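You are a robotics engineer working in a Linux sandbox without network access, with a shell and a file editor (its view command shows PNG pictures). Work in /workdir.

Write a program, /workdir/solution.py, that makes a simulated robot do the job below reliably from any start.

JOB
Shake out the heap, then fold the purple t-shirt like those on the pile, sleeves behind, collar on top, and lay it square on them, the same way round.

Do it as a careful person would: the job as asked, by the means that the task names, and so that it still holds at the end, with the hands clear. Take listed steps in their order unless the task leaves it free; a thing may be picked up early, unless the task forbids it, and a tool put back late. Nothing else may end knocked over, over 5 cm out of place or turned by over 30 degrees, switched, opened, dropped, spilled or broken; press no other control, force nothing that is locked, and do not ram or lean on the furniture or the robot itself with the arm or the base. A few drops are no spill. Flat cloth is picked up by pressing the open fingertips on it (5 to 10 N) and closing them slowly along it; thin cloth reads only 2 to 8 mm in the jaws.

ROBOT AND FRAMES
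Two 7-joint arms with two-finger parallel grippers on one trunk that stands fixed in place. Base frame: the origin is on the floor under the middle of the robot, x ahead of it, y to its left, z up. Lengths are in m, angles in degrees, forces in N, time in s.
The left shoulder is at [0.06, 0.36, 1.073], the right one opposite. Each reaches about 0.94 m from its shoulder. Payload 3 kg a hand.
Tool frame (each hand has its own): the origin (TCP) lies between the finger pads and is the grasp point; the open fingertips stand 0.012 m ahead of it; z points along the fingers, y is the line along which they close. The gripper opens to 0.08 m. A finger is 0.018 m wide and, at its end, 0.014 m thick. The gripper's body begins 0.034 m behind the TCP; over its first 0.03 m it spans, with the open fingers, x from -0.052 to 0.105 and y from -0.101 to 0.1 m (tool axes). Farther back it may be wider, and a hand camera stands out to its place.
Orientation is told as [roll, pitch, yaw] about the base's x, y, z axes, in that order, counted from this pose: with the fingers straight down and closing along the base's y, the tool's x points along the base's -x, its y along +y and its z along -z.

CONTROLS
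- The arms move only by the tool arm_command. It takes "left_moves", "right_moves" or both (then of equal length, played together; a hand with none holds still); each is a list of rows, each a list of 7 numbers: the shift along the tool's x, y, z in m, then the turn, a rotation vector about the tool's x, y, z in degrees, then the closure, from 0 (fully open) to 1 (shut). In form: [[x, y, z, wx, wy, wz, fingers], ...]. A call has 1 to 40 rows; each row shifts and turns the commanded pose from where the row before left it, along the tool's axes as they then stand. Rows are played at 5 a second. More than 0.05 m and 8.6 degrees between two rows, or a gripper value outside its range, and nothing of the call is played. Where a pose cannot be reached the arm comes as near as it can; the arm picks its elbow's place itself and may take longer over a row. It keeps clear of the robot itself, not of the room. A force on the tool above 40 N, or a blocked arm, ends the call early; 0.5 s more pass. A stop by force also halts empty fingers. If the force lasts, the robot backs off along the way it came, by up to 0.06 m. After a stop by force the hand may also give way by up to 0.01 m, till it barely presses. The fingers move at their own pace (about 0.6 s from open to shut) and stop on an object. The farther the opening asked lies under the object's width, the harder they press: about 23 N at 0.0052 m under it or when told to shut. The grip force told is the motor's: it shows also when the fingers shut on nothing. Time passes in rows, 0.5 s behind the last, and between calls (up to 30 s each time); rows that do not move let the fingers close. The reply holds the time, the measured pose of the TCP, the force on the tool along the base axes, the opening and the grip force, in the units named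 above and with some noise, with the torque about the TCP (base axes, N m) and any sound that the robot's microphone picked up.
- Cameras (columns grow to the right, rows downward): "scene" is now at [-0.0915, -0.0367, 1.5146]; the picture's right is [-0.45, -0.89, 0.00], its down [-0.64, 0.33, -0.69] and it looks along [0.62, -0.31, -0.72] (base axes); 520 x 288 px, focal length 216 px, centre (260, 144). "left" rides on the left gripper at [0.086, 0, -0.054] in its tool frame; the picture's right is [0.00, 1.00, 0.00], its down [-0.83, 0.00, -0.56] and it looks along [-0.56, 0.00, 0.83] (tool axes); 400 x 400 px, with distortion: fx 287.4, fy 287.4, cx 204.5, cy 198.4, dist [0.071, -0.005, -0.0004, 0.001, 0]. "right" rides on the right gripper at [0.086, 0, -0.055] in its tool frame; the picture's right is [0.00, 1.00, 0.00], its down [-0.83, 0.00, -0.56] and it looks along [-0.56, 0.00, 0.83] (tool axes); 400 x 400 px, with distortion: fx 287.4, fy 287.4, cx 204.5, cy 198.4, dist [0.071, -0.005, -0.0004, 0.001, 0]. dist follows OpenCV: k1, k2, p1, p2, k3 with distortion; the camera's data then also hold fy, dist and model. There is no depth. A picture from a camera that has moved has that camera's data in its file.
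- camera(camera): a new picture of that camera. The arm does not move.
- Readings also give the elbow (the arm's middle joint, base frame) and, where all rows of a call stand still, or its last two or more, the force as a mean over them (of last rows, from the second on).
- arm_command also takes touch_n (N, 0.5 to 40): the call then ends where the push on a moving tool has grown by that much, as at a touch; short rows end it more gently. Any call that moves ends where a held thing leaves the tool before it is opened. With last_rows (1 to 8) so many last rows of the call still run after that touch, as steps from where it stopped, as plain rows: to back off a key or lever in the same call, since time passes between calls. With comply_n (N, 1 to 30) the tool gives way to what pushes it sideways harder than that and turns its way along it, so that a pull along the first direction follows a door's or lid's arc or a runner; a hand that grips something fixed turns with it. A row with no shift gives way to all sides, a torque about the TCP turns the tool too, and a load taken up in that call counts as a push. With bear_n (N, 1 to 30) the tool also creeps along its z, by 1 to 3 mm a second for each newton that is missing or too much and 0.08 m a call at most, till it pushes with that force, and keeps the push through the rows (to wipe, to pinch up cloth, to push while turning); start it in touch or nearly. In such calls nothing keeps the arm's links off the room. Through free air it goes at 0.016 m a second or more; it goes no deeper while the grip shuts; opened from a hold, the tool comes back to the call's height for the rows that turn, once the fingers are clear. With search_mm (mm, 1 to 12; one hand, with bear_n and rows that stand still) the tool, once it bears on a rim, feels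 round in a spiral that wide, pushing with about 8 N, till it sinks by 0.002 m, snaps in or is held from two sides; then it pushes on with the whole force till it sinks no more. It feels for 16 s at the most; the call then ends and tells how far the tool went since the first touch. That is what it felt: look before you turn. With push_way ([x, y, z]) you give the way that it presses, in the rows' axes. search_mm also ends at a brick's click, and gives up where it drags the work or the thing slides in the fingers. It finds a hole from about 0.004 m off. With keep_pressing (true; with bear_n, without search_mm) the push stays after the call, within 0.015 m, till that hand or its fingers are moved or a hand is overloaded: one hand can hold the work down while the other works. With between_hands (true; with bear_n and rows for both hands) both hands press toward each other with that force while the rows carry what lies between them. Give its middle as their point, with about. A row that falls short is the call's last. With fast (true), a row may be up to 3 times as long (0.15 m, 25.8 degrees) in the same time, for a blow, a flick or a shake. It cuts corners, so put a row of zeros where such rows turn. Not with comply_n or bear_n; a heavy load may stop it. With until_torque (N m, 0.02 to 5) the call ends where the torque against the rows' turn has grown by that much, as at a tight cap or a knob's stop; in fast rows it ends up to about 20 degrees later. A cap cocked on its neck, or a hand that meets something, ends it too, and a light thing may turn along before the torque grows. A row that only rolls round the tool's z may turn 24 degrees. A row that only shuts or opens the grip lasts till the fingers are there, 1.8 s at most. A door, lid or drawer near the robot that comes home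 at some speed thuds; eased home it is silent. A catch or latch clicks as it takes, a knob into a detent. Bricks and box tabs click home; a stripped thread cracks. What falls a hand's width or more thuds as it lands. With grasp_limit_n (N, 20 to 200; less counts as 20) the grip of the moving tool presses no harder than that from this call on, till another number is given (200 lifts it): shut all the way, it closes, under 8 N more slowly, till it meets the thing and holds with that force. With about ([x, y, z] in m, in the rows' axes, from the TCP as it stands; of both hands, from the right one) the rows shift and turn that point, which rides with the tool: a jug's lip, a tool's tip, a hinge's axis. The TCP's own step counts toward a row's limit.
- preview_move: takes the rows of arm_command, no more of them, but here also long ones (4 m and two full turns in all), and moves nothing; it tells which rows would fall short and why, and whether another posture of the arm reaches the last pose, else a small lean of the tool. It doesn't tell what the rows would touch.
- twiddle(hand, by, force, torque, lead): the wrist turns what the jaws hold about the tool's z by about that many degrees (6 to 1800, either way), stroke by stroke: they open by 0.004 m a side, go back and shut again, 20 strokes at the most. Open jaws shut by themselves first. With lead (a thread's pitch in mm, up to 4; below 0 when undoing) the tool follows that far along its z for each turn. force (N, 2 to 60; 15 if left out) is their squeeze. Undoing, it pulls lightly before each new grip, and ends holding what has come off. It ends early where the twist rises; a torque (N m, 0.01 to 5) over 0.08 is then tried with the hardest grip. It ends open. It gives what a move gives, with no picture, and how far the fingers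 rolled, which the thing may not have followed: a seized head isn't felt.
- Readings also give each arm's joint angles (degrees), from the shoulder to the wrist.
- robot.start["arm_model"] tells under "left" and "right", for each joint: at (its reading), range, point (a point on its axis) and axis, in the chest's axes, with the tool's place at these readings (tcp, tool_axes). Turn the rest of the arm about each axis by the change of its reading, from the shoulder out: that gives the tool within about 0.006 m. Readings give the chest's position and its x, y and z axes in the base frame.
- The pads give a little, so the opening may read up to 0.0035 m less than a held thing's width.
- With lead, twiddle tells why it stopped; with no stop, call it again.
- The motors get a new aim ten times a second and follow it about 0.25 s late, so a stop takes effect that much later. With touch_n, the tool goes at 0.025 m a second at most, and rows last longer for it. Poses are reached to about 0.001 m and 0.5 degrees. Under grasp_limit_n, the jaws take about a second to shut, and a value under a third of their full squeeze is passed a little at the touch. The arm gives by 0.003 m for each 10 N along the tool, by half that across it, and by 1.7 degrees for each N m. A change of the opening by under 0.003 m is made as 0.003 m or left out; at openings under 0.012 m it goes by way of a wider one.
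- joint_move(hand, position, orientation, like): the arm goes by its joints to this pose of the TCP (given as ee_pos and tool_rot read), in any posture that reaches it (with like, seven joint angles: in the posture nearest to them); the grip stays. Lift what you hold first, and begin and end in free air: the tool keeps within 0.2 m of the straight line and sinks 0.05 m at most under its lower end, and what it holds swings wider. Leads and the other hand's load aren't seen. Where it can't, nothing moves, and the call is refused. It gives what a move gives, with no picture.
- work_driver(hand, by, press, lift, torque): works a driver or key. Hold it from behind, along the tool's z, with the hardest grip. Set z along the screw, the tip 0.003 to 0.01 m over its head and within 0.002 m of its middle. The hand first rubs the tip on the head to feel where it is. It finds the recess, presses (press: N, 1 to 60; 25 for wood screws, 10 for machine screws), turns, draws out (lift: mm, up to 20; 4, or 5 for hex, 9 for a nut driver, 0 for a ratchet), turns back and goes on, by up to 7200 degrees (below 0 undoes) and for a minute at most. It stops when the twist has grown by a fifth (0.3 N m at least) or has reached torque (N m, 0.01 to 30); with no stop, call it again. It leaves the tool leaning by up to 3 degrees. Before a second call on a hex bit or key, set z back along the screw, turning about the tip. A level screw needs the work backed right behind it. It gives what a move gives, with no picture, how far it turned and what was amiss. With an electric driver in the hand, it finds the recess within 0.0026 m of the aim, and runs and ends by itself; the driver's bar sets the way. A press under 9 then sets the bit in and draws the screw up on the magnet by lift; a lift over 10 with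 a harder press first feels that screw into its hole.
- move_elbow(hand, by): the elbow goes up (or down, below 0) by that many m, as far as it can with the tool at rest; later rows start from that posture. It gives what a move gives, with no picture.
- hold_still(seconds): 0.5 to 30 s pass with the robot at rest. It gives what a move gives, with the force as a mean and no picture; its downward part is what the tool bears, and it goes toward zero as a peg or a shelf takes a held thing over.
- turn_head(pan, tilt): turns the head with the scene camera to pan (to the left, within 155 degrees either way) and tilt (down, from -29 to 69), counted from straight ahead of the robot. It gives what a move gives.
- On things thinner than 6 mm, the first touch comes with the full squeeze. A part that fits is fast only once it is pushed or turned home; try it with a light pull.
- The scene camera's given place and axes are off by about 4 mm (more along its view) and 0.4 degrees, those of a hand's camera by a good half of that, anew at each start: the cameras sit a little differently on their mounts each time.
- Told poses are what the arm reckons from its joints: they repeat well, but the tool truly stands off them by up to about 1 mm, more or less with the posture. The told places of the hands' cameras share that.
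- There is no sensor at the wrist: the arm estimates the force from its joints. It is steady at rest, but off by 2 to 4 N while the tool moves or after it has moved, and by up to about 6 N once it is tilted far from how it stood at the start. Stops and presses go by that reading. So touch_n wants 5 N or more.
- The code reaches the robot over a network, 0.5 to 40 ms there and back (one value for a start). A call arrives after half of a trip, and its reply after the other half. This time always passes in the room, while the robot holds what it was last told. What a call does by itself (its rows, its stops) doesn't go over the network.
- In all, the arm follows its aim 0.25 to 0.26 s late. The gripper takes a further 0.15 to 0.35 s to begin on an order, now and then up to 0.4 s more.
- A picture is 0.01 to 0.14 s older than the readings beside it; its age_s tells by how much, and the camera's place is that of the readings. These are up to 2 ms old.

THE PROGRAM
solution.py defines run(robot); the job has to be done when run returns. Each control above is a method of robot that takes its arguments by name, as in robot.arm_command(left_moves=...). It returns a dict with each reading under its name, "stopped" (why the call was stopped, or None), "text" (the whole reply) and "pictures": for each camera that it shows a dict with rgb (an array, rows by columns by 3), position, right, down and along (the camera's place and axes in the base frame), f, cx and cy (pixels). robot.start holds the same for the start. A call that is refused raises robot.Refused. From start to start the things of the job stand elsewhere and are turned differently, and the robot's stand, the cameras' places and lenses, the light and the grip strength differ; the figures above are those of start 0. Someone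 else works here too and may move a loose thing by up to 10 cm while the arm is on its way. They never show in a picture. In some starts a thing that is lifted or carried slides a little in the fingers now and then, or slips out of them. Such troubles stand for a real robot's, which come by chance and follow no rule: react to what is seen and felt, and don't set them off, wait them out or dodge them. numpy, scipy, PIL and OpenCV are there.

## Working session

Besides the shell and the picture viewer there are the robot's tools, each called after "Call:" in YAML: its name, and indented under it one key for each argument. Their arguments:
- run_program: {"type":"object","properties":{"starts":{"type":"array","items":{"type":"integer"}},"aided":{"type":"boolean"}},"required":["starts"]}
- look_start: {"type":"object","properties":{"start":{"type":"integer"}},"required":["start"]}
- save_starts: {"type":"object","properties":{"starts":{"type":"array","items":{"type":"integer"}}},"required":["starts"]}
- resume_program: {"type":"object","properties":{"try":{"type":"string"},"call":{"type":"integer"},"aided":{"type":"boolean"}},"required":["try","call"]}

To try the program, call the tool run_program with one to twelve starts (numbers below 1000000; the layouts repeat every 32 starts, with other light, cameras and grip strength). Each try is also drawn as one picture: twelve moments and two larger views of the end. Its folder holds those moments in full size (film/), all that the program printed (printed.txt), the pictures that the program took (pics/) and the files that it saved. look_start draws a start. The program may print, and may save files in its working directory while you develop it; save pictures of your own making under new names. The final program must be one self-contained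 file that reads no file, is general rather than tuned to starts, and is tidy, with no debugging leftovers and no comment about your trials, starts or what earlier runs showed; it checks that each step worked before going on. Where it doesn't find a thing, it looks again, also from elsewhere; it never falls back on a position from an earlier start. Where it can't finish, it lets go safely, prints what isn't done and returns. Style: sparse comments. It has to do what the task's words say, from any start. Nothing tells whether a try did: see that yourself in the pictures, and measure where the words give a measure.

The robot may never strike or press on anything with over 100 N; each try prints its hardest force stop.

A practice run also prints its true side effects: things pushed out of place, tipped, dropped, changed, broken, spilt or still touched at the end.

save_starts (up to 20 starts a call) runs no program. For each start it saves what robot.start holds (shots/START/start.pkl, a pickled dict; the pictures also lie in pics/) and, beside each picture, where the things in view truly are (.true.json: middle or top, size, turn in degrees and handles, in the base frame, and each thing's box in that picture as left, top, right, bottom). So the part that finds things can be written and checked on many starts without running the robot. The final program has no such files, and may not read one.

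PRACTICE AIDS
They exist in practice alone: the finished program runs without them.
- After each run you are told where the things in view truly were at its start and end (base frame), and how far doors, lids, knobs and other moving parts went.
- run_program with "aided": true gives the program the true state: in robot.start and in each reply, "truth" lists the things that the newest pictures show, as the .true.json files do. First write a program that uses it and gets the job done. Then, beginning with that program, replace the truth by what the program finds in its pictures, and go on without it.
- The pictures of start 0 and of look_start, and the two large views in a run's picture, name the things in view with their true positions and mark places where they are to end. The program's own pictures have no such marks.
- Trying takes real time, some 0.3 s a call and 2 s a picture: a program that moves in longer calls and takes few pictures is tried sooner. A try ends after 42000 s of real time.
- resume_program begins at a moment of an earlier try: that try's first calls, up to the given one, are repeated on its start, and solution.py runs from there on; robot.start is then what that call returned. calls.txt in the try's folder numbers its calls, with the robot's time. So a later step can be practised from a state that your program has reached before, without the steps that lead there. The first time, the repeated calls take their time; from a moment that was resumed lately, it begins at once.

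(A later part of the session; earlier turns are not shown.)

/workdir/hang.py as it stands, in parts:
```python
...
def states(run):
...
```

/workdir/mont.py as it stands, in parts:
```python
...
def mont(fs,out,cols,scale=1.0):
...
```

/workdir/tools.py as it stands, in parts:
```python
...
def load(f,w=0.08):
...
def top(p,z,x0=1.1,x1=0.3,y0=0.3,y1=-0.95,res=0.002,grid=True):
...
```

```bash
cd /workdir && cat dev/dbg.py dev/x1.py build.sh mk.sh ed.py && cat mock.py && cat tools.py && ls runs | tail -30
```

```text
import sys, time
LOG = open("trace.txt", "w")
def _f(x):
    if isinstance(x, Frame): return "Frame(%s,%.1f)" % (_f(x.origin), x.heading)
    if isinstance(x, dict): return "{" + ",".join("%s:%s" % (k, _f(v)) for k, v in x.items()) + "}"
    if isinstance(x, (list, tuple, np.ndarray)): return "[" + ",".join(map(_f, x)) + "]"
    return "%.4g" % round(x, 4) if isinstance(x, (float, np.floating)) else str(x)
def dbg(*a):
    print("#", *map(_f, a), file=LOG, flush=True)
_note = Arms.note
CALLS = [0]
def _noted(self, reply):
    _note(self, reply); CALLS[0] += 1
    f, names = sys._getframe(1), []
    while f and f.f_code.co_name != "run":
        if f.f_code.co_name not in ("play", "path", "move", "<listcomp>"): names.append(f.f_code.co_name)
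        f = f.f_back
    s = self.state
    if reply.get("pictures") and names[0] == "look":
        print("%d %.1f %s %s" % (CALLS[0], s["time"], "<".join(names[:3]), list(reply["pictures"])), file=LOG)
        for x in reply.get("truth", []):
            if "purple" in x["name"]: print("    T", _f(x.get("own_corners")), _f(x.get("neck")), x.get("lies_open"), file=LOG)
            if "folded" in x["name"] and set(names) & {"find_pile", "stack"}: print("    P", x["name"][7], x["centre"], x["yaw"] + 90, file=LOG)
    else:
        print("%d %.1f %s" % (CALLS[0], s["time"], "<".join(names[:3])), reply.get("stopped") or "", file=LOG)
        for h in HANDS:
            print("    " + h[0], _f(s[h + "_ee_pos"]), _f(np.round(s[h + "_tool_rot"])), "F", _f(s[h + "_contact_force"]), "w", s[h + "_width"], s[h + "_grip_force"], "q", _f(np.round(s[h + "_joint angles"])), file=LOG)
        for l in s["text"].split("\n"):
            if l and not l.startswith(("left_", "right_", "chest", "head", "time", "taken", "left joints allow", "right joints allow", "stopped")): print("    !", l, file=LOG)
    LOG.flush()
    return reply
Arms.note = _noted


def run(robot):
    job = Job(robot)
    job.survey()
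    for attempt in range(2):
        try:
            a, b, printed = job.open_out()
            shirt, held, good = job.near_side(job.lay_out(a, b, True))
            break
        except Trouble as trouble:
            print("not done:", trouble)
            if job.state["time"] > 62: break
            job.release("left", rise=0.02)
    job.look("scene")
#!/bin/bash
cd /workdir
if [ "$1" = final ]; then cat dev/base.py dev/vis.py dev/shirt.py dev/job.py | grep -v '#D$' > solution.py
else cat dev/base.py dev/vis.py dev/shirt.py dev/job.py dev/dbg.py $1 > solution.py; fi
python3 -m py_compile solution.py
cd /workdir; for s in "$@"; do python3 mock.py $s > /tmp/m$s 2>&1 & done; wait; for s in "$@"; do echo == $s; tail -n 25 /tmp/m$s; grep -h '^#' mock/$s/trace.txt | grep -v 'spread\|survey\|length' | cut -c1-150; done
def swap(file, start, end, text):
    s=open(file).read(); a=s.index(start); b=s.index(end,a+1) if end else len(s)
    open(file,'w').write(s[:a]+text+s[b:])
def sub(file, old, new):
    s=open(file).read(); assert s.count(old)>=1,(old,s.count(old)); open(file,'w').write(s.replace(old,new))
J,B,V,S='dev/job.py','dev/base.py','dev/vis.py','dev/shirt.py'
import sys,os,glob,json
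seed=int(sys.argv[1]); D='/workdir/mock/%d'%seed; os.makedirs(D,exist_ok=True); os.chdir(D)
for f in glob.glob('*.png'): os.remove(f)
exec(open('/workdir/solution.py').read())
rng=np.random.default_rng(seed)
LAY=[((0.47,0.10),-4.75,(0.709,-0.791),-4),((0.449,0.146),2.25,(0.737,-0.573),4),((0.46,0.24),4.5,(0.786,-0.505),10),((0.44,0.06),-4,(0.675,-0.714),-9)][seed%4]
class Mock:
    class Refused(Exception): pass
    def __init__(s):
        s.T=Frame(LAY[0],LAY[1]); s.P=Frame(LAY[2],LAY[3]); s.z=0.745; s.t=0; s.n=0
        h=0.03; g=np.array([(i,j) for i in range(-13,14) for j in range(25)])
        ok=[cv2.pointPolygonTest(PATTERN.astype(np.float32),(float(i*h),float(j*h)),True)>-0.011 for i,j in g]
        g=g[ok]; idx={tuple(k):n for n,k in enumerate(g)}; s.uv=g*h; s.E=[]
        for d in ((1,0),(0,1),(1,1),(1,-1)):
            for par in (0,1):
                e=np.array([(n,idx[(i+d[0],j+d[1])]) for (i,j),n in idx.items() if (i+d[0],j+d[1]) in idx and (i if d[0] else j)%2==par])
                s.E.append((e[:,0],e[:,1],h*np.hypot(*d),1.0 if 0 in d else 0.0))
        s.Q=np.array([[idx[k] for k in q] for (i,j) in idx for q in ([(i,j),(i+1,j),(i+1,j+1)],[(i,j),(i+1,j+1),(i,j+1)],[(i,j),(i+1,j),(i,j+1)],[(i,j),(i,j+1),(i-1,j+1)]) if all(k in idx for k in q)])
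        c=s.uv[s.Q].mean(1); s.pr=(abs(c[:,0])<0.07)&(abs(c[:,1]-0.45)<0.05)
        q=Frame([0,0],rng.uniform(0,360)).place(s.uv-[0,0.35]); s.x=np.c_[q+s.T.place([0.225,0.38]),np.full(len(q),s.z+0.003)]+rng.normal(0,0.001,(len(q),3)); s.v=s.x*0
        s.p={'left':np.array([0.56,0,1.05]),'right':np.array([0.37,-0.45,1.05])}; s.R={k:DOWN.copy() for k in HANDS}; s.c={k:0. for k in HANDS}; s.g={}; s.inf=True
        k=rng.integers(len(q)); p0=s.x[k].copy(); top=at(s.T.place([0.225,0.38]),1.6); keep=s.p['left']
        s.g['left']=(np.array([k]),np.zeros((1,3)))
        for p in np.r_[np.linspace(p0,top,10),[top]*8,np.linspace(top,at(top,0.78),15)]: s.step({'left':(s.x[k].copy(),p,DOWN)})
        s.g={}; s.inf=False; s.step({}); s.t=0; s.start=s.reply()
    def step(s,mv,n=60):
        dt=0.2/n; s.t+=0.2
        for it in range(n):
            x0=s.x; s.v*=1-2.0*dt; s.v[:,2]-=9.8*dt; x=x0+s.v*dt
            for rep in range(4):
              for h,(ids,off) in s.g.items():
                a,b,R=mv.get(h,(s.p[h],s.p[h],s.R[h])); x[ids]=a+(b-a)*(it+1)/n+off@R.T
              for i,j,L,k in s.E:
                d=x[j]-x[i]; l=np.sqrt((d*d).sum(1))+1e-9; e=(l-L)/l*0.5; e=np.where(e>0,e,np.maximum(e,-1)*(0.03*k+0.002)); d*=e[:,None]; x[i]+=d; x[j]-=d
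            for F,lo,hi,z in ((s.T,np.array([-9.,-9]) if s.inf else np.zeros(2),np.array([9.,9]),s.z+0.003),(s.P,-np.array([.175,.14]),np.array([.175,.14]),s.z+0.042)):
                if s.inf and F is s.P: continue
                q=F.local(x); m=np.minimum(q-lo,hi-q); side=m.min(1)
                if F is s.P: z=s.z+0.042*np.clip(side/0.02+1,0,1); hit=x[:,2]<z; side=side*0+9; hit&=z>s.z+0.003
                else: hit=(side>0)&(x[:,2]<z)
                pen=z-x[:,2]; w=hit&(side<pen)
                if w.any(): x[w,:2]-=F.axes[m[w].argmin(1)]*side[w,None]
                u=hit&~w; x[u,2]+=pen[u]; d=(x-x0)[u,:2]; l=np.linalg.norm(d,axis=1)+1e-12; x[u,:2]-=d*np.minimum(1,0.5*pen[u]/l)[:,None]
            s.v=(x-x0)/dt; s.x=x
    def reply(s,**k):
        s.n+=1; r={'time':round(s.t,1),'stopped':None,'text':'','pictures':{}}
        for h in HANDS:
            r.update({h+'_ee_pos':s.p[h].tolist(),h+'_tool_rot':Rot.from_matrix(s.R[h]@DOWN).as_euler('xyz',degrees=True).tolist(),h+'_contact_force':[0,0,0],h+'_width':0.006 if h in s.g else round(0.08*(1-s.c[h]),4),h+'_grip_force':0,h+'_joint angles':[0]*7,h+'_elbow':[0,0,1.4]})
        return r|k
    def turn_head(s,**k): return s.reply()
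    def hold_still(s,seconds):
        for _ in range(int(seconds*5)): s.step({})
        return s.reply()
    def joint_move(s,hand,position,orientation,like=None):
        s.p[hand]=np.array(position); s.R[hand]=rpy(*orientation); return s.reply()
    def arm_command(s,left_moves=None,right_moves=None,fast=False,touch_n=None,bear_n=None,**k):
        M={h:m for h,m in zip(HANDS,(left_moves,right_moves)) if m}; warn=set(); assert not(fast and bear_n)
        n=len(next(iter(M.values()))); assert n<=40 and all(len(m)==n for m in M.values())
        for i in range(n):
            mv={}
            for h,m in M.items():
                r=np.array(m[i]); f=3 if fast else 1; assert np.linalg.norm(r[:3])<=0.05*f and np.linalg.norm(r[3:6])<=8.6*f,r
                p=s.p[h]+s.R[h]@r[:3]; R=s.R[h]@Rot.from_rotvec(r[3:6],degrees=True).as_matrix()
                if stretch(h,p,R)>0.712: warn.add('%s REACH %.2f'%(h,stretch(h,p,R)))
                if stretch(h,p,R)<0.24: warn.add('%s CLOSE %.2f'%(h,stretch(h,p,R)))
                if abs(wrist_turn(h,p,to_angles(h,p,R)[2]))>150: warn.add(h+' WRIST')
                if p[2]+(PALM@R[2]).min()<s.z+0.003: warn.add(h+' PALM')
                if touch_n and p[2]<s.z+TIP: s.p[h]=at(p,s.z+TIP); return s.reply(stopped='touch')
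                if i==0: s.w0=0.08*(1-s.c[h])
                if r[6]>0.95 and s.c[h]<=0.95:
                    q=(s.x-p)@R; d=np.hypot(q[:,0],q[:,1]*0.8); ids=np.where((d<0.022)&(abs(q[:,2])<0.04))[0]
                    if len(ids) and s.w0>0.065: ids=ids[np.linalg.norm(s.uv[ids]-s.uv[ids[0]],axis=1)<0.05]
                    if len(ids): s.g[h]=(ids,q[ids]*[1,0.2,0.3])
                if r[6]<0.8: s.g.pop(h,None)
                q=s.P.local(p)
                if p[2]<s.z+0.03 and r[6]<0.1 and (abs(q)<[0.192,0.157]).all() and (p-s.p[h])[:2]@(s.P.origin-p[:2])>0:
                    a=bearing(R[:,0])-bearing(s.R[h][:,0]); loc=s.P.local(s.p[h]); F=Frame(p,s.P.heading+wrap(a)); s.P=Frame(F.place(-np.clip(loc,[-.191,-.156],[.191,.156])),F.heading)
                elif bear_n and r[6]<0.1 and (abs(q)<0.1).all(): s.P=Frame(s.P.origin+0.7*(p-s.p[h])[:2],s.P.heading)
                mv[h]=(s.p[h],p,R); s.p[h],s.R[h],s.c[h]=p,R,r[6]
            if np.linalg.norm(s.p['left']-s.p['right'])<0.2: warn.add('HANDS NEAR')
            if s.g or abs(s.v).max()>0.05: s.step(mv)
            else: s.t+=0.2
        for _ in range(2): s.step({})
        s.t+=0.1
        if warn: print(s.n,sorted(warn)[-3:])
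        return s.reply(text='\n'.join(sorted(warn)[-3:]))
    def camera(s,camera):
        if camera=='scene':
            al=np.r_[way(-12)*np.cos(.49),-np.sin(.49)]; ri=at(way(-102),0); pic=dict(position=np.array([-0.09,-0.015,1.53]),right=ri,down=np.cross(al,ri),along=al,f=216.,cx=260.,cy=144.); size=(288,520,3)
        else:
            R=s.R[camera]; pic=dict(position=s.p[camera]+R@[0.086,0,-0.054],right=R[:,1],down=R@[-0.8264,0,-0.5632],along=R@[-0.5632,0,0.8264],f=287.,cx=200.,cy=200.); size=(400,400,3)
        im=np.full(size,(90,60,40),np.uint8); uv=np.indices(size[:2]).reshape(2,-1).T[:,::-1]
        down=rays(pic,uv)[:,2]<0
        q=s.T.local(on_plane(pic,uv,UP*s.z)); im.reshape(-1,3)[down&(q>0).all(1)&(q<[0.75,1.5]).all(1)]=(220,190,140)
        q=s.P.local(on_plane(pic,uv,UP*(s.z+0.038))); im.reshape(-1,3)[down&(abs(q)<[.173,.138]).all(1)]=(195,170,50)
        X=s.x[s.Q]; d=X.mean(1)-pic['position']; front=(np.cross(X[:,1]-X[:,0],X[:,2]-X[:,0])*d).sum(1)<0; P=project(pic,X)
        for k in np.argsort(-np.linalg.norm(d,axis=1)):
            if ((X[k]-pic['position'])@pic['along']).min()>0.02: cv2.fillConvexPoly(im,(P[k]*16).astype(np.int32),(230,230,230) if front[k] and s.pr[k] and X[k,0,2]>0.85 else (130,100,190) if front[k] else (110,80,170),shift=4)
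        pic['rgb']=im; cv2.imwrite('%03d_%s.png'%(s.n,camera),im[...,::-1])
        return s.reply(pictures={camera:pic})
m=Mock(); run(m); print('end',m.t,_f(m.P),LAY[2:],_f(m.P.local(m.x).min(0)),_f(m.P.local(m.x).max(0)))
import json,glob,sys,numpy as np,cv2
from mont import mont
exec(open('/workdir/dev/base.py').read())
exec(open('/workdir/dev/vis.py').read())
def load(f,w=0.08):
    f=f.replace('.png','')
    p=json.load(open(f+'.json'))
    for k in ('position','right','down','along','dist'):
        if k in p: p[k]=np.array(p[k],float)
    p['rgb']=cv2.imread(f+'.png')[...,::-1].copy()
    if 'dist' in p:
        y=p['right'];z=-0.5632*p['down']+0.8264*p['along'];x=np.cross(y,z);R=np.column_stack([x,y,z])
        p['tcp']=p['position']-R@[0.086,0,-0.054]
        p['fingers']=finger_corners(p['tcp'],R,w)
    return p
def wall(p,x,y0=0.45,y1=-0.65,z0=1.6,z1=0.7,res=0.002):
    Z,Y=np.meshgrid(np.arange(z0,z1,-res),np.arange(y0,y1,-res),indexing='ij')
    uv=project(p,np.stack([Z*0+x,Y,Z],-1)).astype(np.float32)
    return cv2.remap(p['rgb'][...,::-1],uv[...,0],uv[...,1],cv2.INTER_CUBIC)
def top(p,z,x0=1.1,x1=0.3,y0=0.3,y1=-0.95,res=0.002,grid=True):
    X,Y=np.meshgrid(np.arange(x0,x1,-res),np.arange(y0,y1,-res),indexing='ij')
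    uv=project(p,np.stack([X,Y,X*0+z],-1)).astype(np.float32)
    im=cv2.remap(p['rgb'][...,::-1],uv[...,0],uv[...,1],cv2.INTER_CUBIC)
    if grid:
        for x in np.arange(0,1.3,0.1):
            for y in np.arange(-1.2,0.5,0.1):
                cv2.circle(im,(int(round((y0-y)/res)),int(round((x0-x)/res))),2 if abs(y)<1e-6 or abs(x-0.5)<1e-6 else 1,(0,0,255),-1)
    return im
exec(open('/workdir/dev/shirt.py').read())
007_start6
007_start7
007_start8
007_start9
008_start0
008_start1
008_start2
008_start4
008_start8
008_start9
009_start2
009_start9
010_start0
010_start1
010_start2
010_start4
010_start8
010_start9
011_start0
011_start1
011_start10
011_start11
011_start2
011_start3
011_start4
011_start5
011_start6
011_start7
011_start8
011_start9
```

View /workdir/start0/pics/000_scene.png

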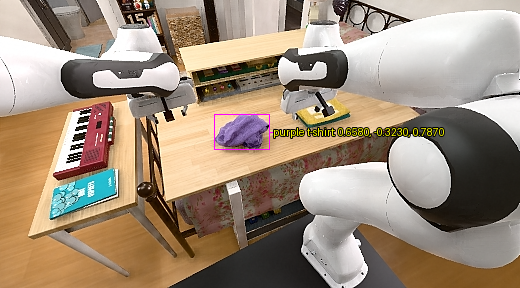

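```bash
cd /workdir && cat hang.py mont.py | head -70; ls runs/011_start5/pics | grep png | tail -12; ls shots | wc -l; cat shots/0/pics/*scene*.true.json | head -c 2500
```

```text
from tools import *
import re,os
def states(run):
    L=open(run+'/trace.txt').read().split('\n'); out=[]; P={}
    fs=sorted(glob.glob(run+'/pics/*.png'),key=lambda f:int(os.path.basename(f).split('_')[0]))
    fs=[f for f in fs if not os.path.basename(f).startswith('000')]; k=0
    for i,l in enumerate(L):
        if l.startswith('    l ') or l.startswith('    r '): P[l[4]]=np.array(eval(l.split()[1])); P[l[4]+'w']=float(l.split()[6])
        if l.startswith('# survey'): P['top']=float(l.split()[2])
        if re.match(r'\d+ \S+ look',l):
            T=None
            if L[i+1].startswith('    T'): t=L[i+1].split(); T=np.array(eval(t[1])+[eval(t[2])])
            out.append(dict(P,file=fs[k],call=int(l.split()[0]),where=l.split()[2],T=T)); k+=1
    return out
if __name__=='__main__':
    ims=[]
    for run in sys.argv[1:]:
        S=states(run)
        for s,n in zip(S,S[1:]+[{'where':''}]):
            if 'spread' in s['where'] and 'spread' not in n['where']:
                sh=upright(load(s['file']),s['l'],s['r']); im=sh.rgb[:360,40:510,::-1].copy()
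                im=np.clip(im*1.5,0,255).astype(np.uint8)
                if s['T'] is not None:
                    for k,c in enumerate(sh.cell(s['T'])): cv2.putText(im,'HHCCN'[k],(int(c[1])-44,int(c[0])+5),0,0.7,(0,200,0),2)
                cv2.putText(im,s['file'][5:16]+' %d'%s['call'],(3,350),0,0.7,(0,0,255),2); ims.append(im)
        while len(ims)%5 and len(sys.argv)<8: ims.append(ims[0]*0)
    mont(ims,'pics/m.png',5,0.72)
import sys,cv2,numpy as np
def mont(fs,out,cols,scale=1.0):
    ims=[cv2.imread(f) if isinstance(f,str) else f for f in fs]
    ims=[cv2.resize(i,None,fx=scale,fy=scale,interpolation=cv2.INTER_CUBIC if scale>1 else cv2.INTER_AREA) for i in ims]
    h=max(i.shape[0] for i in ims);w=max(i.shape[1] for i in ims)
    rows=(len(ims)+cols-1)//cols
    M=np.zeros((rows*h,cols*w,3),np.uint8)
    for k,i in enumerate(ims):
        M[k//cols*h:k//cols*h+i.shape[0],k%cols*w:k%cols*w+i.shape[1]]=i
        if isinstance(fs[k],str): cv2.putText(M,fs[k][-24:-4],(k%cols*w+3,k//cols*h+12),0,0.4,(0,0,255),1)
    cv2.imwrite(out,M)
if __name__=='__main__':
    mont(sys.argv[4:],sys.argv[1],int(sys.argv[2]),float(sys.argv[3]))
054_right.png
057_scene.png
059_scene.png
061_scene.png
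063_scene.png
065_scene.png
067_scene.png
069_scene.png
071_scene.png
074_left.png
075_right.png
076_scene.png
32
{"time_s": 0.0, "things": [{"name": "purple t-shirt", "centre": [0.658, -0.323, 0.787], "corners": [[0.772, -0.241, 0.75], [0.629, -0.199, 0.763], [0.583, -0.422, 0.826], [0.713, -0.462, 0.752]], "top_z": 0.885, "own_corners": [[0.717, -0.422, 0.746], [0.702, -0.36, 0.745], [0.769, -0.252, 0.755], [0.734, -0.335, 0.745]], "lies_open": 0.13, "neck": [0.642, -0.247, 0.767], "box": [214, 114, 269, 149]}]}
```

```bash
cd /workdir && python3 - <<'E'
from hang import *
S=states('runs/011_start5')
ims=[]
for s in S[-8:]:
    p=load(s['file'])
    if 'scene' in s['file']: ims.append(cv2.resize(p['rgb'][...,::-1],None,fx=1.2,fy=1.2))
    else: ims.append(top(p,S[-1]['top']))
mont(ims[:1]+ims[2:4]+ims[5:],'pics/m.png',2,1.0)
E
grep -h '^# survey' runs/01*/trace.txt | sort -u | head -30
```

```text
# survey 0.735 Frame([0.4187,0.1623],2.8) Frame([0.779,-0.657],0.0) [0.35,0.278]
# survey 0.7381 Frame([0.464,0.1279],-3.2) Frame([0.6768,-0.6799],-14.0) [0.3468,0.276]
# survey 0.7383 Frame([0.464,0.1279],-3.2) Frame([0.676,-0.6809],-13.5) [0.3464,0.2763]
# survey 0.739 Frame([0.4332,0.1255],-3.0) Frame([0.7033,-0.6893],-3.6) [0.3468,0.2752]
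# survey 0.7419 Frame([0.4486,0.1457],2.2) Frame([0.7368,-0.573],3.8) [0.3423,0.2712]
# survey 0.742 Frame([0.4446,0.1456],2.2) Frame([0.7363,-0.5759],5.0) [0.3406,0.2714]
# survey 0.7439 Frame([0.4589,0.1521],-1.8) Frame([0.7064,-0.5572],1.7) [0.3433,0.2733]
# survey 0.7443 Frame([0.4589,0.1521],-1.8) Frame([0.7063,-0.5575],1.8) [0.3431,0.2734]
# survey 0.7443 Frame([0.468,0.1016],-4.8) Frame([0.7098,-0.7905],-4.1) [0.3465,0.2789]
# survey 0.7444 Frame([0.4698,0.0994],-4.8) Frame([0.7096,-0.7917],-3.9) [0.3474,0.2787]
# survey 0.7469 Frame([0.452,0.16],0.0) Frame([0.7983,-0.6585],6.8) [0.3421,0.2739]
# survey 0.7471 Frame([0.4605,0.12],-2.0) Frame([0.7192,-0.666],3.1) [0.3471,0.276]
# survey 0.7488 Frame([0.4574,0.1022],-2.8) Frame([0.6747,-0.6744],9.5) [0.3452,0.2732]
# survey 0.7513 Frame([0.4486,0.1426],-2.5) Frame([0.7395,-0.6454],-2.3) [0.3468,0.2758]
# survey 0.7528 Frame([0.4267,0.1429],2.2) Frame([0.7793,-0.6372],13.9) [0.3436,0.275]
# survey 0.7528 Frame([0.4267,0.1429],2.2) Frame([0.7794,-0.6364],13.9) [0.3441,0.2745]
# survey 0.7545 Frame([0.4512,0.1232],-5.2) Frame([0.6733,-0.7306],-5.9) [0.3408,0.2713]
```

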